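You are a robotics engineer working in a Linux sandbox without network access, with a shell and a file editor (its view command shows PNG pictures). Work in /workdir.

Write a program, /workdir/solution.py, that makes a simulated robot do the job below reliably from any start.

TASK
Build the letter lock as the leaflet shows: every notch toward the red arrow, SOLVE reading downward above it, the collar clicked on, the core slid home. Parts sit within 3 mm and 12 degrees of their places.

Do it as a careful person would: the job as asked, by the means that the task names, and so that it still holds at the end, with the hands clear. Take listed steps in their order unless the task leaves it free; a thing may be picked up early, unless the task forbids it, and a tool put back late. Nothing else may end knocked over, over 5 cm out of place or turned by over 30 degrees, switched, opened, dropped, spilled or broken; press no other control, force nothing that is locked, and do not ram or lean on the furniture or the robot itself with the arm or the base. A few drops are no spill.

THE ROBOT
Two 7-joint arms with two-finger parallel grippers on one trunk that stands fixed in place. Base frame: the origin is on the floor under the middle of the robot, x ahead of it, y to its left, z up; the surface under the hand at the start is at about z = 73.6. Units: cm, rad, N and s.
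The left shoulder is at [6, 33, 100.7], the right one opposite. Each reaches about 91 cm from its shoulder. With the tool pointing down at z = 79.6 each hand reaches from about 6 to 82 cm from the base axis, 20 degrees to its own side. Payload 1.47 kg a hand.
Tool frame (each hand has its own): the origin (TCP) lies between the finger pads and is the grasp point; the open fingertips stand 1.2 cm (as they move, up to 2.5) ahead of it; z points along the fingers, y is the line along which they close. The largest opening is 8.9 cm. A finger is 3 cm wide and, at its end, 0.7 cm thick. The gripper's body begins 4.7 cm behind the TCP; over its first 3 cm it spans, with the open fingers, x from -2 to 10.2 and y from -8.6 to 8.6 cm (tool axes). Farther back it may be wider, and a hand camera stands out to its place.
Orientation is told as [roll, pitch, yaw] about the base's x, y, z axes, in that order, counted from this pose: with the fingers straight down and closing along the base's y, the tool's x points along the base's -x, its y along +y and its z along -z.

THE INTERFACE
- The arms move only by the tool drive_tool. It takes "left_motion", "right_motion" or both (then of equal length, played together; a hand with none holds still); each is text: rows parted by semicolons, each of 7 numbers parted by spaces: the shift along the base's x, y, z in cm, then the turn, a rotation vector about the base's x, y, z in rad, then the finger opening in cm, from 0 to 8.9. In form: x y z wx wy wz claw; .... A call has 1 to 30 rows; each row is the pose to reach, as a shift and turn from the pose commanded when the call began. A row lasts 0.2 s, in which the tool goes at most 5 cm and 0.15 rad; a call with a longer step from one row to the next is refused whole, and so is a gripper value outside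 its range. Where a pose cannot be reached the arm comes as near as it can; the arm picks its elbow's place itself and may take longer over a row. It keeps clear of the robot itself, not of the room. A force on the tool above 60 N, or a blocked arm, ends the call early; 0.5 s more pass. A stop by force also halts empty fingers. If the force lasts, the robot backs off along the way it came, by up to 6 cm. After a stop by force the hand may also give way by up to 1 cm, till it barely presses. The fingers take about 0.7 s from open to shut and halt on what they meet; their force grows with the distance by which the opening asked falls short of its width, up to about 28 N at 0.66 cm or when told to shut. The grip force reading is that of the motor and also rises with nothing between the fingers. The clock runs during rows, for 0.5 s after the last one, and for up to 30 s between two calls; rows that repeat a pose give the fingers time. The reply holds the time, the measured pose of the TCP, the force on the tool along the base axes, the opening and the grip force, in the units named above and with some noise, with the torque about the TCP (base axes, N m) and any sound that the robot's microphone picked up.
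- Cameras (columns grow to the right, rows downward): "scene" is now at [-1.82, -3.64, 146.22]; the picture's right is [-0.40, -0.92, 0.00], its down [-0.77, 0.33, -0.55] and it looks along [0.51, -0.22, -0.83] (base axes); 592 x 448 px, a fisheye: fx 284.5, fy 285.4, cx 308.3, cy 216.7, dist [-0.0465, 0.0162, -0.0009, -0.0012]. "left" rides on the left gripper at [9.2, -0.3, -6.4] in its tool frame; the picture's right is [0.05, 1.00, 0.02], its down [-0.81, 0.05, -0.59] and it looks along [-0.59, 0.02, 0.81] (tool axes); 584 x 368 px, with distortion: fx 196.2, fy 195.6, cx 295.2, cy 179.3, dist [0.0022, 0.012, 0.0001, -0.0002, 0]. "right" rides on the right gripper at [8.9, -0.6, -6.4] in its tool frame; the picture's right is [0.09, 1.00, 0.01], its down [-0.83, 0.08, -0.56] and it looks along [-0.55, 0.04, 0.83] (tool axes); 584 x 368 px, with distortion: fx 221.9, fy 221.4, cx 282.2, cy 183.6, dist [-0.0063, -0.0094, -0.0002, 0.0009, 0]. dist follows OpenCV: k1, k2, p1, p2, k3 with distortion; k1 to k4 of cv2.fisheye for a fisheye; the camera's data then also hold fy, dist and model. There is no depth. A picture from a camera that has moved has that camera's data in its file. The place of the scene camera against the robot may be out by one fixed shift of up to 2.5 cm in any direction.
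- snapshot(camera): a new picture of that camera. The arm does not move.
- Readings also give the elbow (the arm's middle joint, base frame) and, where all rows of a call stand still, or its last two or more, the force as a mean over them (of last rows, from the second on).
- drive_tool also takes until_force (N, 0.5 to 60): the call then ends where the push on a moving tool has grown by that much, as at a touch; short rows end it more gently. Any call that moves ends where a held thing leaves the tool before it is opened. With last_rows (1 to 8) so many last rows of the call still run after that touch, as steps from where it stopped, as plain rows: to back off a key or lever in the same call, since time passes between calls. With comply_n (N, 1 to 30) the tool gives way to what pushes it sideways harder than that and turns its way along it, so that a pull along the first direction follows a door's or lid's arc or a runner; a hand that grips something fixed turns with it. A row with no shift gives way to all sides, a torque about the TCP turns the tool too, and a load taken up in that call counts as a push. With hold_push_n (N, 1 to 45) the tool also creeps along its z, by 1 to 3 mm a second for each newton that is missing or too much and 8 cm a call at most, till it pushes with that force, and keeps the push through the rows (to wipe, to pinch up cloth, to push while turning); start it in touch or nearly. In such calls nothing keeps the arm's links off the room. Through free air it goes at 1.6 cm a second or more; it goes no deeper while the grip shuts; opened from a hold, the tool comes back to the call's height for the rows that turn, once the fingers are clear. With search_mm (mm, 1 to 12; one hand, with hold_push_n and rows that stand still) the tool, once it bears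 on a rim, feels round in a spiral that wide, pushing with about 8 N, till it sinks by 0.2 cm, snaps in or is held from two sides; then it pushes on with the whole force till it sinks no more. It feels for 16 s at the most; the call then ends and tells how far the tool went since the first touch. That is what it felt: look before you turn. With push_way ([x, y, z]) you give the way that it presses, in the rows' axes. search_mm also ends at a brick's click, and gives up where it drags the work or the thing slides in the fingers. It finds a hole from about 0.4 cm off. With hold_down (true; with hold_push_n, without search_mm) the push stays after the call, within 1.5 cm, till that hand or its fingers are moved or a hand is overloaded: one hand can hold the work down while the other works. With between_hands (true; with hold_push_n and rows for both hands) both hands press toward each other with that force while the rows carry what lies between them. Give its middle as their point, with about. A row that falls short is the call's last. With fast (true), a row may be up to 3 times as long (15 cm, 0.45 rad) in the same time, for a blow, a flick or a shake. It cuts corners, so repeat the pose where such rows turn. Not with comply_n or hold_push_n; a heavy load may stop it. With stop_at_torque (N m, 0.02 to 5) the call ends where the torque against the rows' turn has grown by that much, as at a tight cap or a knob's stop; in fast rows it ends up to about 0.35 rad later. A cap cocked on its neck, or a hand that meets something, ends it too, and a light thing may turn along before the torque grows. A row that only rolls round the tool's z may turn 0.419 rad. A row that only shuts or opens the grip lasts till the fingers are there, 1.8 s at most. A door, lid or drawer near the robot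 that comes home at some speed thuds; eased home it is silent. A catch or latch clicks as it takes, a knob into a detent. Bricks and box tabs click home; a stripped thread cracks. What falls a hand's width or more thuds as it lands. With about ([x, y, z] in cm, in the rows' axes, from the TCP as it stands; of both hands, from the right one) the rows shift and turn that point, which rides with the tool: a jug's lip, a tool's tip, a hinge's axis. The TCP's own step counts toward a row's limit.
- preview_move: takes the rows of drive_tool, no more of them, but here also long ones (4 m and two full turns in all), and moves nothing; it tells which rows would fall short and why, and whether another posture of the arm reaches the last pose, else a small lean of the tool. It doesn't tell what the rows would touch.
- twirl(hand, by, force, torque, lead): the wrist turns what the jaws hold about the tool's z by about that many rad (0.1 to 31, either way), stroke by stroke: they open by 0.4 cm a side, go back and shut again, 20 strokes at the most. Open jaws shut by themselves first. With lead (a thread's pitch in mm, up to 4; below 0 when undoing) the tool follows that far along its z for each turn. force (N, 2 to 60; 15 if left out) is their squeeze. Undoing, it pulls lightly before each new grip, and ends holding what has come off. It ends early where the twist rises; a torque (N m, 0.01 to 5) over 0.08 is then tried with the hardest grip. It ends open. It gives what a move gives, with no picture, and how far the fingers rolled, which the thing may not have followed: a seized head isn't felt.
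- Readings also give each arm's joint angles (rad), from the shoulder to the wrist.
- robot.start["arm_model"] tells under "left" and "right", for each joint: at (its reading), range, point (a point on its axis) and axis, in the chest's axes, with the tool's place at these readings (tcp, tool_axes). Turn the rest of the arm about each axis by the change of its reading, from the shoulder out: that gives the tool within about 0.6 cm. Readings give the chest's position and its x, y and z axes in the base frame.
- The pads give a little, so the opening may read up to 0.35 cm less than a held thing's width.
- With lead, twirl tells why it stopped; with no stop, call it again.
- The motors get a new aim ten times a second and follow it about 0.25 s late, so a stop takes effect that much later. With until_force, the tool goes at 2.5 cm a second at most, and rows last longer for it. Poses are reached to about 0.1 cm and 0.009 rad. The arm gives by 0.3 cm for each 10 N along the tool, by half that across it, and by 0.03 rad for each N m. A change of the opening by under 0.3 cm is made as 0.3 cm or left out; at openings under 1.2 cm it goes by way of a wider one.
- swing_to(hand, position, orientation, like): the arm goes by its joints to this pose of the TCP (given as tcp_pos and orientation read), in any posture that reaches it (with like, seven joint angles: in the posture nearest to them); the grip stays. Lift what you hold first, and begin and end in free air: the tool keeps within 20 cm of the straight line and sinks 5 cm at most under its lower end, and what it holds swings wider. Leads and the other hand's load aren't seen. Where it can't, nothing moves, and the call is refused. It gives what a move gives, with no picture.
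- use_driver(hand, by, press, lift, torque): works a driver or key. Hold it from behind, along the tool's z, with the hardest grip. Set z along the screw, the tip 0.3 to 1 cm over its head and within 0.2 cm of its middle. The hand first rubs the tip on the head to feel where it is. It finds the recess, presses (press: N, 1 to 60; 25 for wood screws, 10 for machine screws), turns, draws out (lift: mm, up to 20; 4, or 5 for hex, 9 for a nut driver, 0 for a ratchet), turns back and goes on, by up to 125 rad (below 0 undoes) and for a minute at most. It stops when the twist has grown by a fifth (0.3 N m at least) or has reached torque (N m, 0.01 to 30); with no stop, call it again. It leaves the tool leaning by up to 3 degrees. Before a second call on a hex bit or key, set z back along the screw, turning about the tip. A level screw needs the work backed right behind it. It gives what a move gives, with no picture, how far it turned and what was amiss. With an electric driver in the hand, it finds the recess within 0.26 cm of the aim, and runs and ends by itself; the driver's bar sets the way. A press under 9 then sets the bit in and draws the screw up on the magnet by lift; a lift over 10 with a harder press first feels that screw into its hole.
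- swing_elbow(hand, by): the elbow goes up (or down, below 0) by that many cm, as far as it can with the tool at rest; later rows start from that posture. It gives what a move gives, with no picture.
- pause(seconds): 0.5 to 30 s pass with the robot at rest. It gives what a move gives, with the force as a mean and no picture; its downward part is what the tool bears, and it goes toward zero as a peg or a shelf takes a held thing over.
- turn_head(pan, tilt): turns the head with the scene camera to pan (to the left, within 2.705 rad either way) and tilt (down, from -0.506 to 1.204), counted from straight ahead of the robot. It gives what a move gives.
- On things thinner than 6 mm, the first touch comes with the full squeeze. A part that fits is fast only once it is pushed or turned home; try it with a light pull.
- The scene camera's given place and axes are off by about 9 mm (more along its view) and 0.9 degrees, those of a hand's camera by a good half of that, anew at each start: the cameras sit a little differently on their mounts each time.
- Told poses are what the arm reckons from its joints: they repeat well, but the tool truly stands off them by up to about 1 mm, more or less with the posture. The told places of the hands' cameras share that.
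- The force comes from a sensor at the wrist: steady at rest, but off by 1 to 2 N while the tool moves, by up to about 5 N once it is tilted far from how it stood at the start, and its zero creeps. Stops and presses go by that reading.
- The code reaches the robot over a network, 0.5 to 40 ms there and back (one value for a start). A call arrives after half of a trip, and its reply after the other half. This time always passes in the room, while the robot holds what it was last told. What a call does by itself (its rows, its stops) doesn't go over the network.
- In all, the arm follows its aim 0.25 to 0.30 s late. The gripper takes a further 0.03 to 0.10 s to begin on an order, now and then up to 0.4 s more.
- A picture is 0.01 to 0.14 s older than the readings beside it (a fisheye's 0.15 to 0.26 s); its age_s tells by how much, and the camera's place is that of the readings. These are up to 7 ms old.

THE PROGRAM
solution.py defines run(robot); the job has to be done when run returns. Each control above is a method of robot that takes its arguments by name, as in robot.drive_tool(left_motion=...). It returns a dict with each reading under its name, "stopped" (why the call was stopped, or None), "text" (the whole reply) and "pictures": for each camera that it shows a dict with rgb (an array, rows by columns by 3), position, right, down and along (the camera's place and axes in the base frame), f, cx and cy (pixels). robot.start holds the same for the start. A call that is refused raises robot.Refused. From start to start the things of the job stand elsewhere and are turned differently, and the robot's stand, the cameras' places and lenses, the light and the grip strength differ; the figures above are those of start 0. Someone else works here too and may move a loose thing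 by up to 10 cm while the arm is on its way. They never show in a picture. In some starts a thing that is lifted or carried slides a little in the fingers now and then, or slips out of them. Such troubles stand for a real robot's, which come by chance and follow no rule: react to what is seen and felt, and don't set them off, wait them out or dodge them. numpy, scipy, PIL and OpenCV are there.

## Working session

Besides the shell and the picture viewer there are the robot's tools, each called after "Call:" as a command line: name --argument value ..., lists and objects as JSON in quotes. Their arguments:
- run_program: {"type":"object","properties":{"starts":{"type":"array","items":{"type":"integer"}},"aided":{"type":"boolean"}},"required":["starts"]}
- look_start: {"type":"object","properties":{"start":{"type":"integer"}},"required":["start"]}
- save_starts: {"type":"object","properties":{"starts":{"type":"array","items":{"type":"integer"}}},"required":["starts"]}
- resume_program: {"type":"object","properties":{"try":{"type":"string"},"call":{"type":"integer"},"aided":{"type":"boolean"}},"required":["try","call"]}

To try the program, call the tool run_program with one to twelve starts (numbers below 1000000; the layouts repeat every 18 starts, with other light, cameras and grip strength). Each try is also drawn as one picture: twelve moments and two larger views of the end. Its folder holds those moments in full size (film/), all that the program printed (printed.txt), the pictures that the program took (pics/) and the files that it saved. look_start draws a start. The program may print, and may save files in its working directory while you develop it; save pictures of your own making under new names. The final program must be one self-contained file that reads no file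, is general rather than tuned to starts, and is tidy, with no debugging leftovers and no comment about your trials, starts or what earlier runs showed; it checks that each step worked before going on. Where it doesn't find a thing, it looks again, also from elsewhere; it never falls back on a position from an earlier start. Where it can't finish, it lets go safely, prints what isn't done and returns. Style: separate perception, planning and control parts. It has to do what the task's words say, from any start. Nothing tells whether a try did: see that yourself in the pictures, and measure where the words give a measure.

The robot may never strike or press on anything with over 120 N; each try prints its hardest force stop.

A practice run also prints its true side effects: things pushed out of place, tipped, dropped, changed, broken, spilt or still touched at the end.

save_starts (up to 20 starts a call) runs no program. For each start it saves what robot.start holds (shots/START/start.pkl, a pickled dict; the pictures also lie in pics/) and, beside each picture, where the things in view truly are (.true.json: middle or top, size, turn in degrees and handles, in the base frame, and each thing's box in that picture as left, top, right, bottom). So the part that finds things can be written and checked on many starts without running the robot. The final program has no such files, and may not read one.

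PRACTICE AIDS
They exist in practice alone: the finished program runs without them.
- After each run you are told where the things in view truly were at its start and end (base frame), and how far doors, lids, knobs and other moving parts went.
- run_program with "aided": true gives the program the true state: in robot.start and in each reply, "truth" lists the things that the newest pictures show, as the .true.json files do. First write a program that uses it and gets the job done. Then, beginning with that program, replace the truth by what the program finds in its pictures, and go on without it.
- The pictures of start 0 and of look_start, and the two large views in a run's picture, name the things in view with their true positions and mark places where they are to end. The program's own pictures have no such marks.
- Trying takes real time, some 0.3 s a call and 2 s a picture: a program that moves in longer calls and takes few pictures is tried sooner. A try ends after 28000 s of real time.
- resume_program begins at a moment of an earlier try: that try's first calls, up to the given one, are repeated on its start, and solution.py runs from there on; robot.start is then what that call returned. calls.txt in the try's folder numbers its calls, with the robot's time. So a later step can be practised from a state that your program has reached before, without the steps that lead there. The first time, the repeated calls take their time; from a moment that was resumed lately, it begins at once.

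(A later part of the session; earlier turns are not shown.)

View /tmp/a.png

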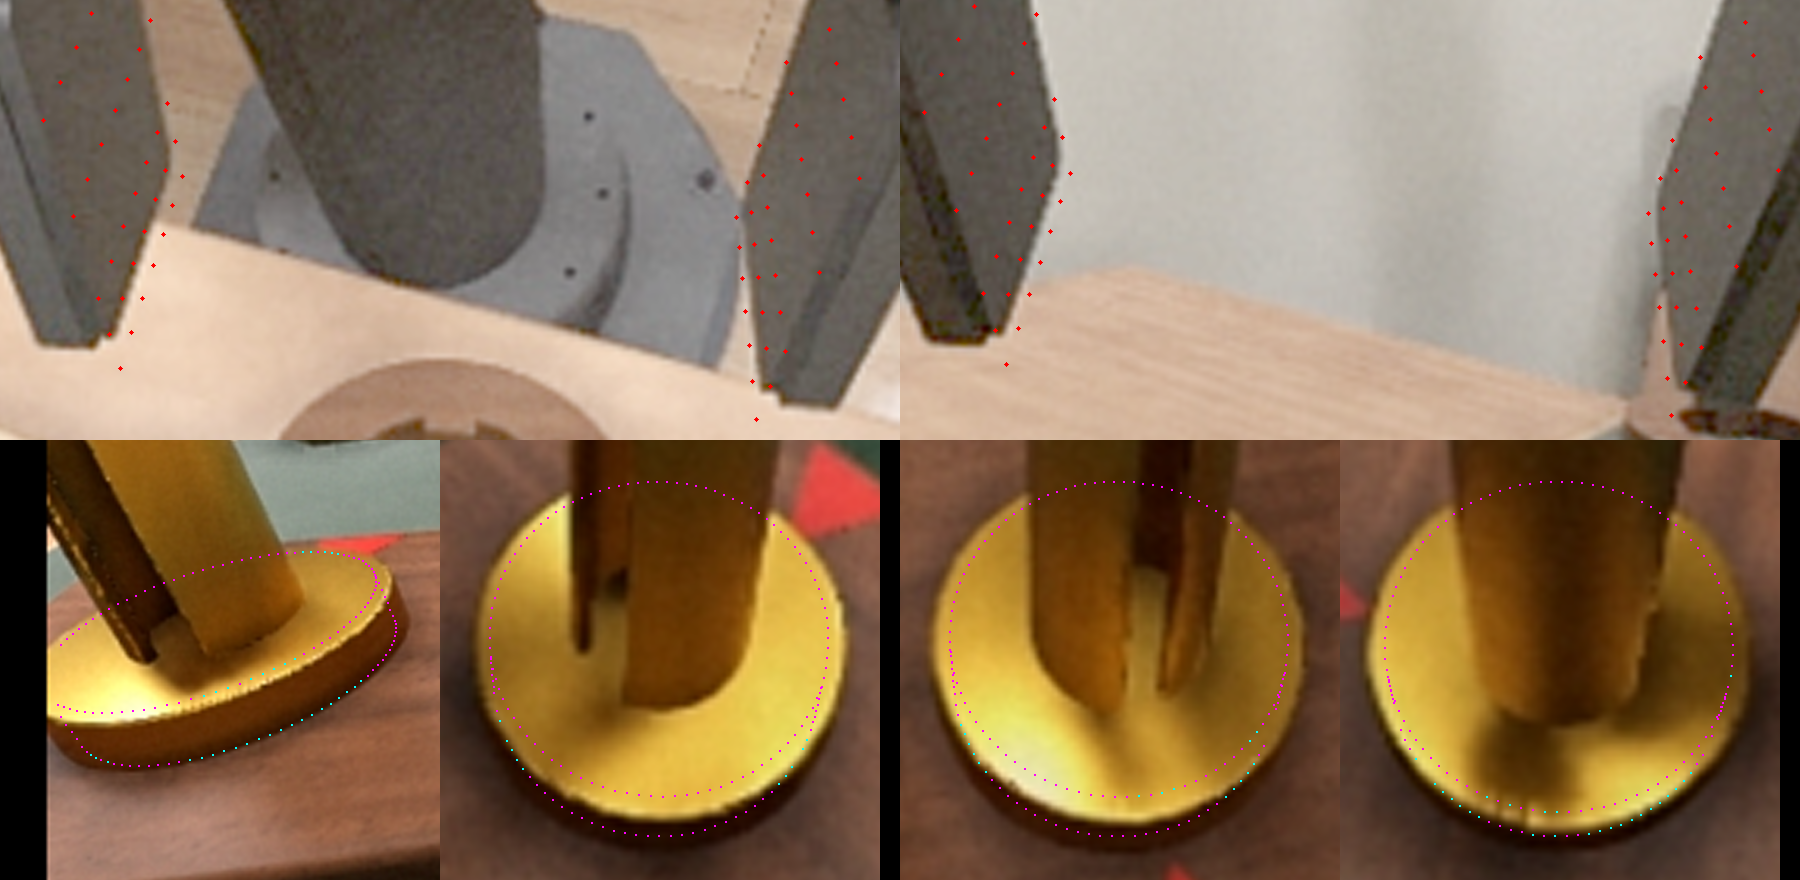

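```bash
cd /workdir && wc -l src/*.py dev/*.py
```

```text
   122 src/00_head.py
   135 src/10_shapes.py
   237 src/20_pic.py
   142 src/25_plan_view.py
   155 src/27_find.py
    45 src/28_letters.py
    83 src/30_bench.py
    67 src/40_kin.py
    52 src/45_room.py
   200 src/50_planner.py
   113 src/60_control.py
   158 src/70_job.py
    24 dev/ba.py
    15 dev/board_test.py
    15 dev/build.py
    48 dev/collect.py
    28 dev/collect0.py
    41 dev/collect2.py
    23 dev/collect3.py
    25 dev/env.py
   130 dev/find_column_old.py
    30 dev/geo.py
    44 dev/hooks.py
    47 dev/measure.py
    16 dev/mont.py
    21 dev/shapes_par.py
    22 dev/shots.py
    17 dev/surv.py
    40 dev/xlib.py
  2095 total
```

```bash
cd /workdir && cat src/00_head.py src/10_shapes.py
```

```text
"""Builds the letter lock: five layers of spacer, tumbler and letter ring, then collar and core.

Perception fits edge models of the parts to the pictures of the hand cameras, planning picks
hands, grips and viewpoints that are in reach and clear of everything, control moves the arms,
and the job ties them together and checks every step.  Units: cm, rad, N.
"""
from dataclasses import dataclass, field, replace
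from itertools import product

import cv2
import numpy as np
from scipy.spatial import cKDTree
from scipy.spatial.transform import Rotation

WORD = "SOLVE"
HANDS = ("left", "right")
SIDE = {"left": 1, "right": -1}
UP = np.array([0.0, 0.0, 1.0])
SIXTH = np.pi / 3
WIDE_OPEN = 8.9
CAMERA_PLACE = np.array([8.9, 0.0, -6.2])  # roughly, in the tool's frame
ROUGH_LEVEL = 75.4  # of the board, until the hand cameras have measured it
SEEN = 0.3  # the share of its edges that must show for a thing to count as found


class Trouble(Exception):
    """A step did not work out."""


# ======================================================================================
# Geometry
# ======================================================================================

def turn(vector):
    return Rotation.from_rotvec(vector).as_matrix()


def about_z(angle):
    return turn([0.0, 0.0, angle])


def heading(angle):
    return np.array([np.cos(angle), np.sin(angle), 0.0])


def wrap(angle, period=2 * np.pi):
    return (angle + period / 2) % period - period / 2


def unit(vectors):
    return vectors / np.maximum(np.linalg.norm(vectors, axis=-1, keepdims=True), 1e-9)


class Pose:
    """A rigid placement: the origin p and the axes R (as columns)."""

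    def __init__(self, p=(0, 0, 0), R=None):
        self.p = np.array(p, float)
        self.R = np.eye(3) if R is None else R

    def __matmul__(self, other):
        return Pose(self.outward(other.p), self.R @ other.R)

    def inverse(self):
        return Pose(-self.p @ self.R, self.R.T)

    def outward(self, points):
        return np.asarray(points) @ self.R.T + self.p

    def inward(self, points):
        return (np.asarray(points) - self.p) @ self.R

    def shifted(self, shift):
        return Pose(self.p + shift, self.R)

    def raised(self, height):
        return self.shifted(height * UP)

    def spun(self, angle):
        return Pose(self.p, self.R @ about_z(angle))

    def nudged(self, twist):
        """This pose after a small shift and turn, both given in its own axes."""
        return self @ Pose(twist[:3], turn(twist[3:]))

    def angle_to(self, other):
        return Rotation.from_matrix(self.R.T @ other.R).magnitude()

    def distance_to(self, other):
        return np.linalg.norm(self.p - other.p)

    @property
    def twist(self):
        return np.r_[self.p, Rotation.from_matrix(self.R).as_rotvec()]

    @property
    def yaw(self):
        return np.arctan2(self.R[1, 0] - self.R[0, 1], self.R[0, 0] + self.R[1, 1])

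    @property
    def tilt(self):
        return np.arccos(np.clip(self.R[2, 2], -1, 1))


FINGERS_DOWN = np.diag([-1.0, 1.0, -1.0])


def tool_axes(yaw, lean=0.0, roll=0.0):
    """The tool's axes.  The camera looks toward yaw; a lean above 0 lowers the camera."""
    return Rotation.from_euler("xyz", [roll, -lean, yaw]).as_matrix() @ FINGERS_DOWN


def tool_angles(axes):
    roll, pitch, yaw = Rotation.from_matrix(axes @ FINGERS_DOWN).as_euler("xyz")
    return np.array([yaw, -pitch, roll])


def tool_pose(reading, hand):
    roll, pitch, yaw = reading[f"{hand}_orientation"]
    return Pose(reading[f"{hand}_tcp_pos"], tool_axes(yaw, -pitch, roll))


# ======================================================================================
# Shapes.  Each stands on its origin, with x toward its notch or mark; one factor, found
# from the pictures, scales the whole kit.
# ======================================================================================

class Prism:
    """An outline (counterclockwise) with holes (clockwise), drawn out along z."""

    CELL = 0.025

    def __init__(self, outlines, bottom, top, spacing=0.2):
        self.outlines, self.bottom, self.top, self.spacing = outlines, bottom, top, spacing
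        corners = np.vstack(outlines)
        self.low, self.high = np.r_[corners.min(0), bottom], np.r_[corners.max(0), top]
        self.cell = max(self.CELL, np.ptp(corners, axis=0).max() / 400)
        self.solid = np.zeros((np.ptp(corners, axis=0) / self.cell + 2).astype(int)[::-1], np.uint8)
        cv2.fillPoly(self.solid, [np.rint((o - self.low[:2]) / self.cell).astype(np.int32)
                                  for o in outlines], 1)

    def edges(self):
        """Rows of point, tangent (as long as its piece of edge), both face normals, roundness."""
        def spots(length):
            count = max(1, round(length / self.spacing))
            return [((i + 0.5) / count, 1 / count) for i in range(count)]

        rows, height = [], self.top - self.bottom
        for outline in self.outlines:
            corners = np.c_[outline, np.full(len(outline), self.bottom)]
            sides = np.roll(corners, -1, 0) - corners
            normals = unit(np.cross(sides, UP))
            for corner, side, normal, before in zip(corners, sides, normals, np.roll(normals, 1, 0)):
                for at, share in spots(np.linalg.norm(side)):
                    rows.append([*(corner + at * side + height * UP), *(share * side), *normal, *UP, 0])
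                    if height:
                        rows.append([*(corner + at * side), *(share * side), *normal, *-UP, 0])
                for at, share in spots(height) if height else ():
                    rows.append([*(corner + at * height * UP), *(share * height * UP),
                                 *normal, *before, normal @ before > 0.95])
        return rows

    def hides(self, points, eye):
        """Which of the points cannot be seen from the eye because of this prism."""
        rays = unit(eye - points) + 1e-9
        ends = np.stack([(self.low - points) / rays, (self.high - points) / rays])
        enter = np.maximum(ends.min(0).max(1), 0.12)
        leave = np.minimum(ends.max(0).min(1), np.linalg.norm(eye - points, axis=1))
        hidden = enter < leave
        if hidden.any():
            along = np.linspace(enter[hidden], leave[hidden], 24)[..., None]
            cells = np.rint((points[hidden] + along * rays[hidden] - self.low) / self.cell).astype(int)
            hidden[hidden] = self.solid[cells[..., 1], cells[..., 0]].any(0)
        return hidden


class Shape:
    """A rigid thing made of prisms, with points sampled along its edges."""

    def __init__(self, name, prisms, sides=0):
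        self.name, self.prisms, self.sides = name, prisms, sides
        self.height = max(prism.top for prism in prisms)
        self.radius = max(np.linalg.norm(np.vstack(p.outlines), axis=1).max() for p in prisms)
        self.width = 2 * max(prism.high[0] if sides else prism.high[1] for prism in prisms)
        tables = [np.array(prism.edges(), float) for prism in prisms]
        table = np.vstack(tables)
        self.points, self.tangents = table[:, 0:3], table[:, 3:6]
        self.faces, self.round = table[:, 6:12].reshape(-1, 2, 3), table[:, 12] > 0
        self.owner = np.repeat(np.arange(len(prisms)), [len(t) for t in tables])

    def visible(self, eye):
        """The indices of the edge points that show from the eye (given in the shape's frame)."""
        facing = (np.einsum("nfk,nk->nf", self.faces, eye - self.points) > 0).sum(1)
        shown = np.flatnonzero(np.where(self.round, facing == 1, facing > 0))
        for i, prism in enumerate(self.prisms):
            grazing = self.round[shown] & (self.owner[shown] == i)
            lift = np.where(grazing, 0.05, 0.02)[:, None] * unit(self.faces[shown].sum(1))
            shown = shown[~prism.hides(self.points[shown] + lift, eye)]
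        return shown


def arc(radius, first, last):
    angles = np.radians(np.linspace(first, last, int(abs(last - first) / 7.5) + 2))
    return radius * np.c_[np.cos(angles), np.sin(angles)]


def circle(radius):
    return arc(radius, 0, 360)[:-1]


def hexagon(across):
    angles = SIXTH * (np.arange(6) + 0.5)
    return across / np.sqrt(3) * np.c_[np.cos(angles), np.sin(angles)]


def rectangle(x0, x1, y0, y1):
    return np.array([[x0, y0], [x1, y0], [x1, y1], [x0, y1]], float)


def arrow(tip, foot, half_width, level):
    return Prism([np.array([[tip, 0], [foot, half_width], [foot, -half_width]])], level, level)


def bore(keyed):
    """The hole of a part that goes on the post: a notch in front and maybe a key behind."""
    back = [arc(1.565, 15, 164), arc(1.265, 164, 196), arc(1.565, 196, 345)] if keyed else [arc(1.57, 15, 345)]
    return np.vstack([arc(2.04, -15, 15), *back])[::-1]


def split_tube(outer, inner, front, back):
    half = np.vstack([arc(outer, front, 180 - back), arc(inner, 180 - back, front)])
    return [half, half[::-1] * [1, -1]]


POST_RADIUS, POST_TOP, FLANGE_TOP, LAYER = 1.49, 14.66, 2.8, 2.0
SHAFT_RADIUS, SHAFT = 1.115, 11.4
BOARD_HALF, BOARD_HEIGHT = np.array([17.0, 42.05]), 1.4
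CUP_PLACE = np.array([10.0, -10.5, 0.0])  # the cup that is part of the board

STAND = Shape("stand", [Prism([rectangle(-5.93, 5.93, -6.43, 6.43)], 0.04, 1.98, 0.4),
                        Prism([circle(2.91)], 1.98, FLANGE_TOP),
                        Prism(split_tube(POST_RADIUS, 1.215, 14, 22.5), FLANGE_TOP, POST_TOP, 0.3),
                        arrow(3.2, 5.6, 1.14, 2.0)])
SPACER = Shape("spacer", [Prism([circle(2.7), bore(True)], 0, 0.79)])
TUMBLER = Shape("tumbler", [Prism([hexagon(4.58), bore(False)], 0, 1.15)], sides=6)
RING = Shape("letter ring", [Prism([hexagon(5.69), hexagon(4.72)[::-1]], 0, 1.12)], sides=6)
COLLAR = Shape("collar", [Prism([circle(2.7), bore(True)], 0, 1.2), arrow(2.62, 2.12, 0.33, 1.2)])
CORE = Shape("core", [Prism([circle(SHAFT_RADIUS)], 0, SHAFT, 0.3), Prism([circle(1.59)], SHAFT, 13.08),
                      arrow(1.3, -0.2, 0.6, 13.18),
                      *(Prism([rectangle(1.0, 1.85, -0.21, 0.21)], 0.35 + z, 0.75 + z, 0.4)
                        for z in LAYER * np.arange(len(WORD)))])
CORE_HEAD = Shape("core head", CORE.prisms[1:3])
BOX_RIM = Shape("box", [Prism([rectangle(-14.3, 14.3, -8.4, 8.4)], 0, 0, 0.3)])
BOARD = Shape("board", [Prism([rectangle(-17.0, 17.0, -42.05, 42.05)], -BOARD_HEIGHT, 0, 0.7),
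                        Prism([rectangle(-16.42, 16.42, -41.48, 41.48)], 0, 0, 0.7)])
```

```bash
cd /workdir && cat src/20_pic.py
```

```text
@dataclass(eq=False)
class Body:
    """A shape at a place."""

    shape: Shape
    pose: Pose
    scale: float

    @property
    def height(self):
        return self.shape.height * self.scale

    @property
    def width(self):
        return self.shape.width * self.scale

    @property
    def top(self):
        return self.pose.outward(self.height * UP)

    def at(self, pose):
        return replace(self, pose=pose)

    def outward(self, points):
        return self.pose.outward(np.asarray(points) * self.scale)

    def inward(self, points):
        return self.pose.inward(points) / self.scale

    def hides(self, points, eye):
        points, eye = self.inward(points), self.inward(eye)
        return np.any([prism.hides(points, eye) for prism in self.shape.prisms], axis=0)


def finger_reach(gap):
    """How far the fingertips stand ahead of the TCP at this opening."""
    return np.interp(gap, [0, 2, 3, 4, 5, 6, 7, 8, 8.9],
                     [2.45, 2.5, 2.48, 2.39, 2.25, 2.07, 1.84, 1.54, 1.22])


# ======================================================================================
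# Perception: pictures and model fitting
# ======================================================================================

def sample(image, pixels):
    """The image's values at these (column, row) places; zero outside it."""
    flat = np.asarray(pixels, np.float32).reshape(-1, 2)
    padded = np.pad(flat, ((0, 1024 - len(flat) % 1024), (0, 0))).reshape(-1, 1024, 2)
    values = cv2.remap(image, padded, None, cv2.INTER_LINEAR).reshape(-1, image.shape[2])
    return values[:len(flat)].reshape(*np.shape(pixels)[:-1], image.shape[2])


def edge_maps(image, blur, grain):
    """Edge direction (as a doubled angle) and strength: raw, and relative to nearby edges."""
    smooth = cv2.GaussianBlur(image, (0, 0), blur)
    dx, dy = (cv2.Scharr(smooth, cv2.CV_32F, *d, scale=1 / 32) for d in ((1, 0), (0, 1)))
    total = np.ones((1, 3), np.float32)
    xx, yy, xy = (cv2.transform(v, total) for v in (dx * dx, dy * dy, dx * dy))
    raw = np.dstack([xx - yy, 2 * xy])
    nearby = cv2.dilate(xx + yy, np.ones((2 * round(1.5 * blur) + 1,) * 2, np.uint8))
    floor = grain * (1 + cv2.transform(smooth, total) / 250)
    return raw, raw / (nearby + floor ** 2)[..., None]


def doubled(normals):
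    x, y = normals[..., 0], normals[..., 1]
    return np.stack([x * x - y * y, 2 * x * y], -1)


class Picture:
    """One picture with its camera.  mounts holds each camera's correction to its told place."""

    def __init__(self, reading, camera, mounts):
        data = reading["pictures"][camera]
        self.camera, self.mounts = camera, mounts
        self.rgb = np.asarray(data["rgb"], np.float32)
        left, _, right = np.linalg.svd(np.c_[data["right"], data["down"], data["along"]])
        self.told = Pose(data["position"], left @ right)
        self.focal = np.array([data["f"], data.get("fy", data["f"])])
        self.centre = np.array([data["cx"], data["cy"]])
        self.lens = np.asarray(data.get("dist", np.zeros(5)), float)
        self.fisheye = data.get("model") == "fisheye"
        self.hands = [(tool_pose(reading, hand), reading[f"{hand}_finger_gap"]) for hand in HANDS]
        self._edges = None

    @property
    def pose(self):
        return self.told @ self.mounts[self.camera]

    def project(self, points, pose=None):
        local = (pose or self.pose).inward(points)
        xy = local[..., :2] / np.maximum(local[..., 2:], 1e-3)
        r2, k = (xy ** 2).sum(-1, keepdims=True) + 1e-12, self.lens
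        if self.fisheye:
            a2 = np.arctan(np.sqrt(r2)) ** 2
            xy = xy * np.sqrt(a2 / r2) * (1 + a2 * (k[0] + a2 * (k[1] + a2 * (k[2] + a2 * k[3]))))
        else:
            r2, skew = np.minimum(r2, 6.0), k[[3, 2]]
            slant = np.clip(xy @ skew, -0.01, 0.01)[..., None]
            xy = xy * (1 + r2 * (k[0] + r2 * (k[1] + r2 * k[4])) + 2 * slant) + r2 * skew
        return xy * self.focal + self.centre

    def shows(self, points):
        """Which points lie in the frame and are not behind a gripper."""
        pixels = self.project(points)
        shown = np.all((pixels > 3) & (pixels < np.array(self.rgb.shape[1::-1]) - 4), -1)
        for tool, gap in self.hands:
            eye, tip = tool.inward(self.pose.p), finger_reach(gap)
            rays = tool.inward(points) - eye + 1e-9
            blocks = [([-2.2, -8.6, -16.0], [2.2, 8.6, -4.5])]
            for side in (1, -1):
                blocks += [([-1.6, side * (gap / 2 + 0.02), -4.5], [1.6, side * (gap / 2 + 0.8), tip + 0.05]),
                           ([-1.6, side * (gap / 2 + 0.8), -4.5], [1.6, side * (gap / 2 + 2.4), tip - 4])]
            for block in blocks:
                first, second = (np.array(block) - eye)[:, None] / rays.reshape(-1, 3)
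                enter, leave = np.minimum(first, second).max(1), np.maximum(first, second).min(1)
                shown &= ~((enter < leave) & (leave > 0) & (enter < 1)).reshape(shown.shape)
        return shown

    def colours(self, points):
        return sample(self.rgb, self.project(points))

    def edges_across(self, pixels, normals, raw=False):
        """How well an edge with the given normal shows at each place (about 1 at the most)."""
        if self._edges is None:
            fine = cv2.resize(self.rgb, None, fx=2, fy=2, interpolation=cv2.INTER_LANCZOS4)
            self._edges = edge_maps(fine, 1.2, 1.3)
        return (sample(self._edges[0 if raw else 1], 2 * pixels + 0.5) * doubled(normals)).sum(-1)


class Outline:
    """The edges of a body that one picture should show, and how they move with the body."""

    def __init__(self, body, picture, around=()):
        eye, shape = picture.pose.p, body.shape
        shown = shape.visible(body.inward(eye))
        shown = shown[picture.shows(body.outward(shape.points[shown]))]
        for other in around:
            shown = shown[~other.hides(body.outward(shape.points[shown]), eye)]
        self.picture, self.model = picture, shape.points[shown]
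        points = body.outward(self.model)
        self.pixels, *beside = picture.project(points + 0.01 * np.eye(4, 3, -1)[:, None])
        along = picture.project(body.outward(self.model + 0.1 * shape.tangents[shown])) - self.pixels
        self.normals = unit(along[:, ::-1] * [1, -1])
        self.weights = np.minimum(10 * np.linalg.norm(along, axis=1), 3.0) / 3
        self.points, self.pull = points, (100 * (beside - self.pixels) * self.normals).sum(-1).T
        self.rates = self.rates_about(body.pose)

    def rates_about(self, frame):
        """Pixels moved across each edge per unit of the body's shift, turn and growth in this frame."""
        arm, along = frame.inward(self.points), self.pull @ frame.R
        return np.c_[along, np.cross(arm, along), (arm * along).sum(1)]

    def profiles(self, offsets, raw=False):
        places = self.pixels[:, None] + offsets[:, None] * self.normals[:, None]
        return self.picture.edges_across(places, self.normals[:, None], raw)

    def evidence(self):
        return self.picture.edges_across(self.pixels, self.normals)

    def match(self, reach):
        """How far across each model edge the picture's edge lies, and how sure that is."""
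        offsets = np.arange(-2 * reach - 1, 2 * reach + 1.01, 0.5)
        strength, clear = self.profiles(offsets, raw=True), self.profiles(offsets)
        before, here, after = strength[:, :-2], strength[:, 1:-1], strength[:, 2:]
        merit = ((here > before) & (here >= after)) * np.maximum(clear[:, 1:-1], 0)
        rows = np.arange(len(merit))
        best = np.argmax(merit * np.exp(-0.5 * (offsets[1:-1] / reach) ** 2), axis=1)
        before, here, after = before[rows, best], here[rows, best], after[rows, best]
        fine = np.clip((after - before) / np.maximum(2 * here - before - after, 1e-6), -1, 1) / 4
        return offsets[best + 1] + fine, self.weights * merit[rows, best]


def support(body, pictures, around=()):
    """The share of the body's visible edges that the pictures bear out."""
    outlines = [Outline(body, picture, around) for picture in pictures]
    return sum(o.evidence() @ o.weights for o in outlines) / (sum(o.weights.sum() for o in outlines) + 2)


def changed(body, step):
    return Body(body.shape, body.pose.nudged(step[:6]), body.scale * (1 + step[6]))


def play(across, up=0.0, tilt=0.0, spin=0.0, growth=0.0):
    """How far a fit may move a body, in the body's own axes."""
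    return np.array([across, across, up, tilt, tilt, spin, growth])


def search(body, pictures, freedom, around=()):
    """Moves the body, within its freedom, to where most of its edges are borne out."""
    chance = np.random.default_rng(0)
    offsets = np.arange(-14, 14.01, 0.5)
    for spread in (0.6, 0.25):
        outlines = [Outline(body, picture, around) for picture in pictures]
        rates = np.vstack([o.rates for o in outlines]) * freedom
        if len(rates) < 10:
            break
        table = np.vstack([np.maximum(o.profiles(offsets), -0.2) * o.weights[:, None] for o in outlines])
        some = chance.permutation(len(rates))[:300]
        rates, table = rates[some], table[some].astype(np.float32)
        best, cloud = np.zeros(7), spread ** 2 * np.eye(7)
        for blur in (3.0, 2.0, 1.0, 0.5):
            soft = np.pad(cv2.GaussianBlur(table, (13, 1), blur), ((0, 0), (1, 1)))
            steps = np.vstack([np.zeros(7), best, chance.multivariate_normal(best, cloud, 500)])
            cells = np.clip(np.rint(2 * steps @ rates.T) + soft.shape[1] // 2, 0, soft.shape[1] - 1)
            merit = soft[np.arange(len(rates)), cells.astype(int)].sum(1)
            order = np.argsort(-merit * np.exp(-0.02 * (steps ** 2).sum(1)))
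            best, cloud = steps[order[0]], np.cov(steps[order[:25]].T) + 1e-4 * np.eye(7)
        body = changed(body, best * freedom)
    return body


def robust_step(rates, gaps, sure, reach, moved):
    """The step that best closes the gaps, heedless of outliers and loath to stray far."""
    step = np.zeros(len(moved))
    for _ in range(4):
        weighted = rates.T * sure / (1 + ((gaps - rates @ step) / (0.7 * reach)) ** 2) ** 2
        step = np.linalg.solve(weighted @ rates + np.eye(len(moved)), weighted @ gaps - moved)
    return step


def refine(body, pictures, freedom, around=()):
    """Settles the body on the nearest edges, to a fraction of a pixel."""
    moved = np.zeros(7)
    for reach in (1.5, 1.0, 0.7):
        outlines = [Outline(body, picture, around) for picture in pictures]
        rates = np.vstack([o.rates for o in outlines]) * freedom
        step = robust_step(rates, *np.hstack([o.match(reach) for o in outlines]), reach, moved)
        moved += step
        body = changed(body, step * freedom)
    return body


def fit(body, pictures, freedom, around=()):
    return refine(search(body, pictures, freedom, around), pictures, freedom, around)
```

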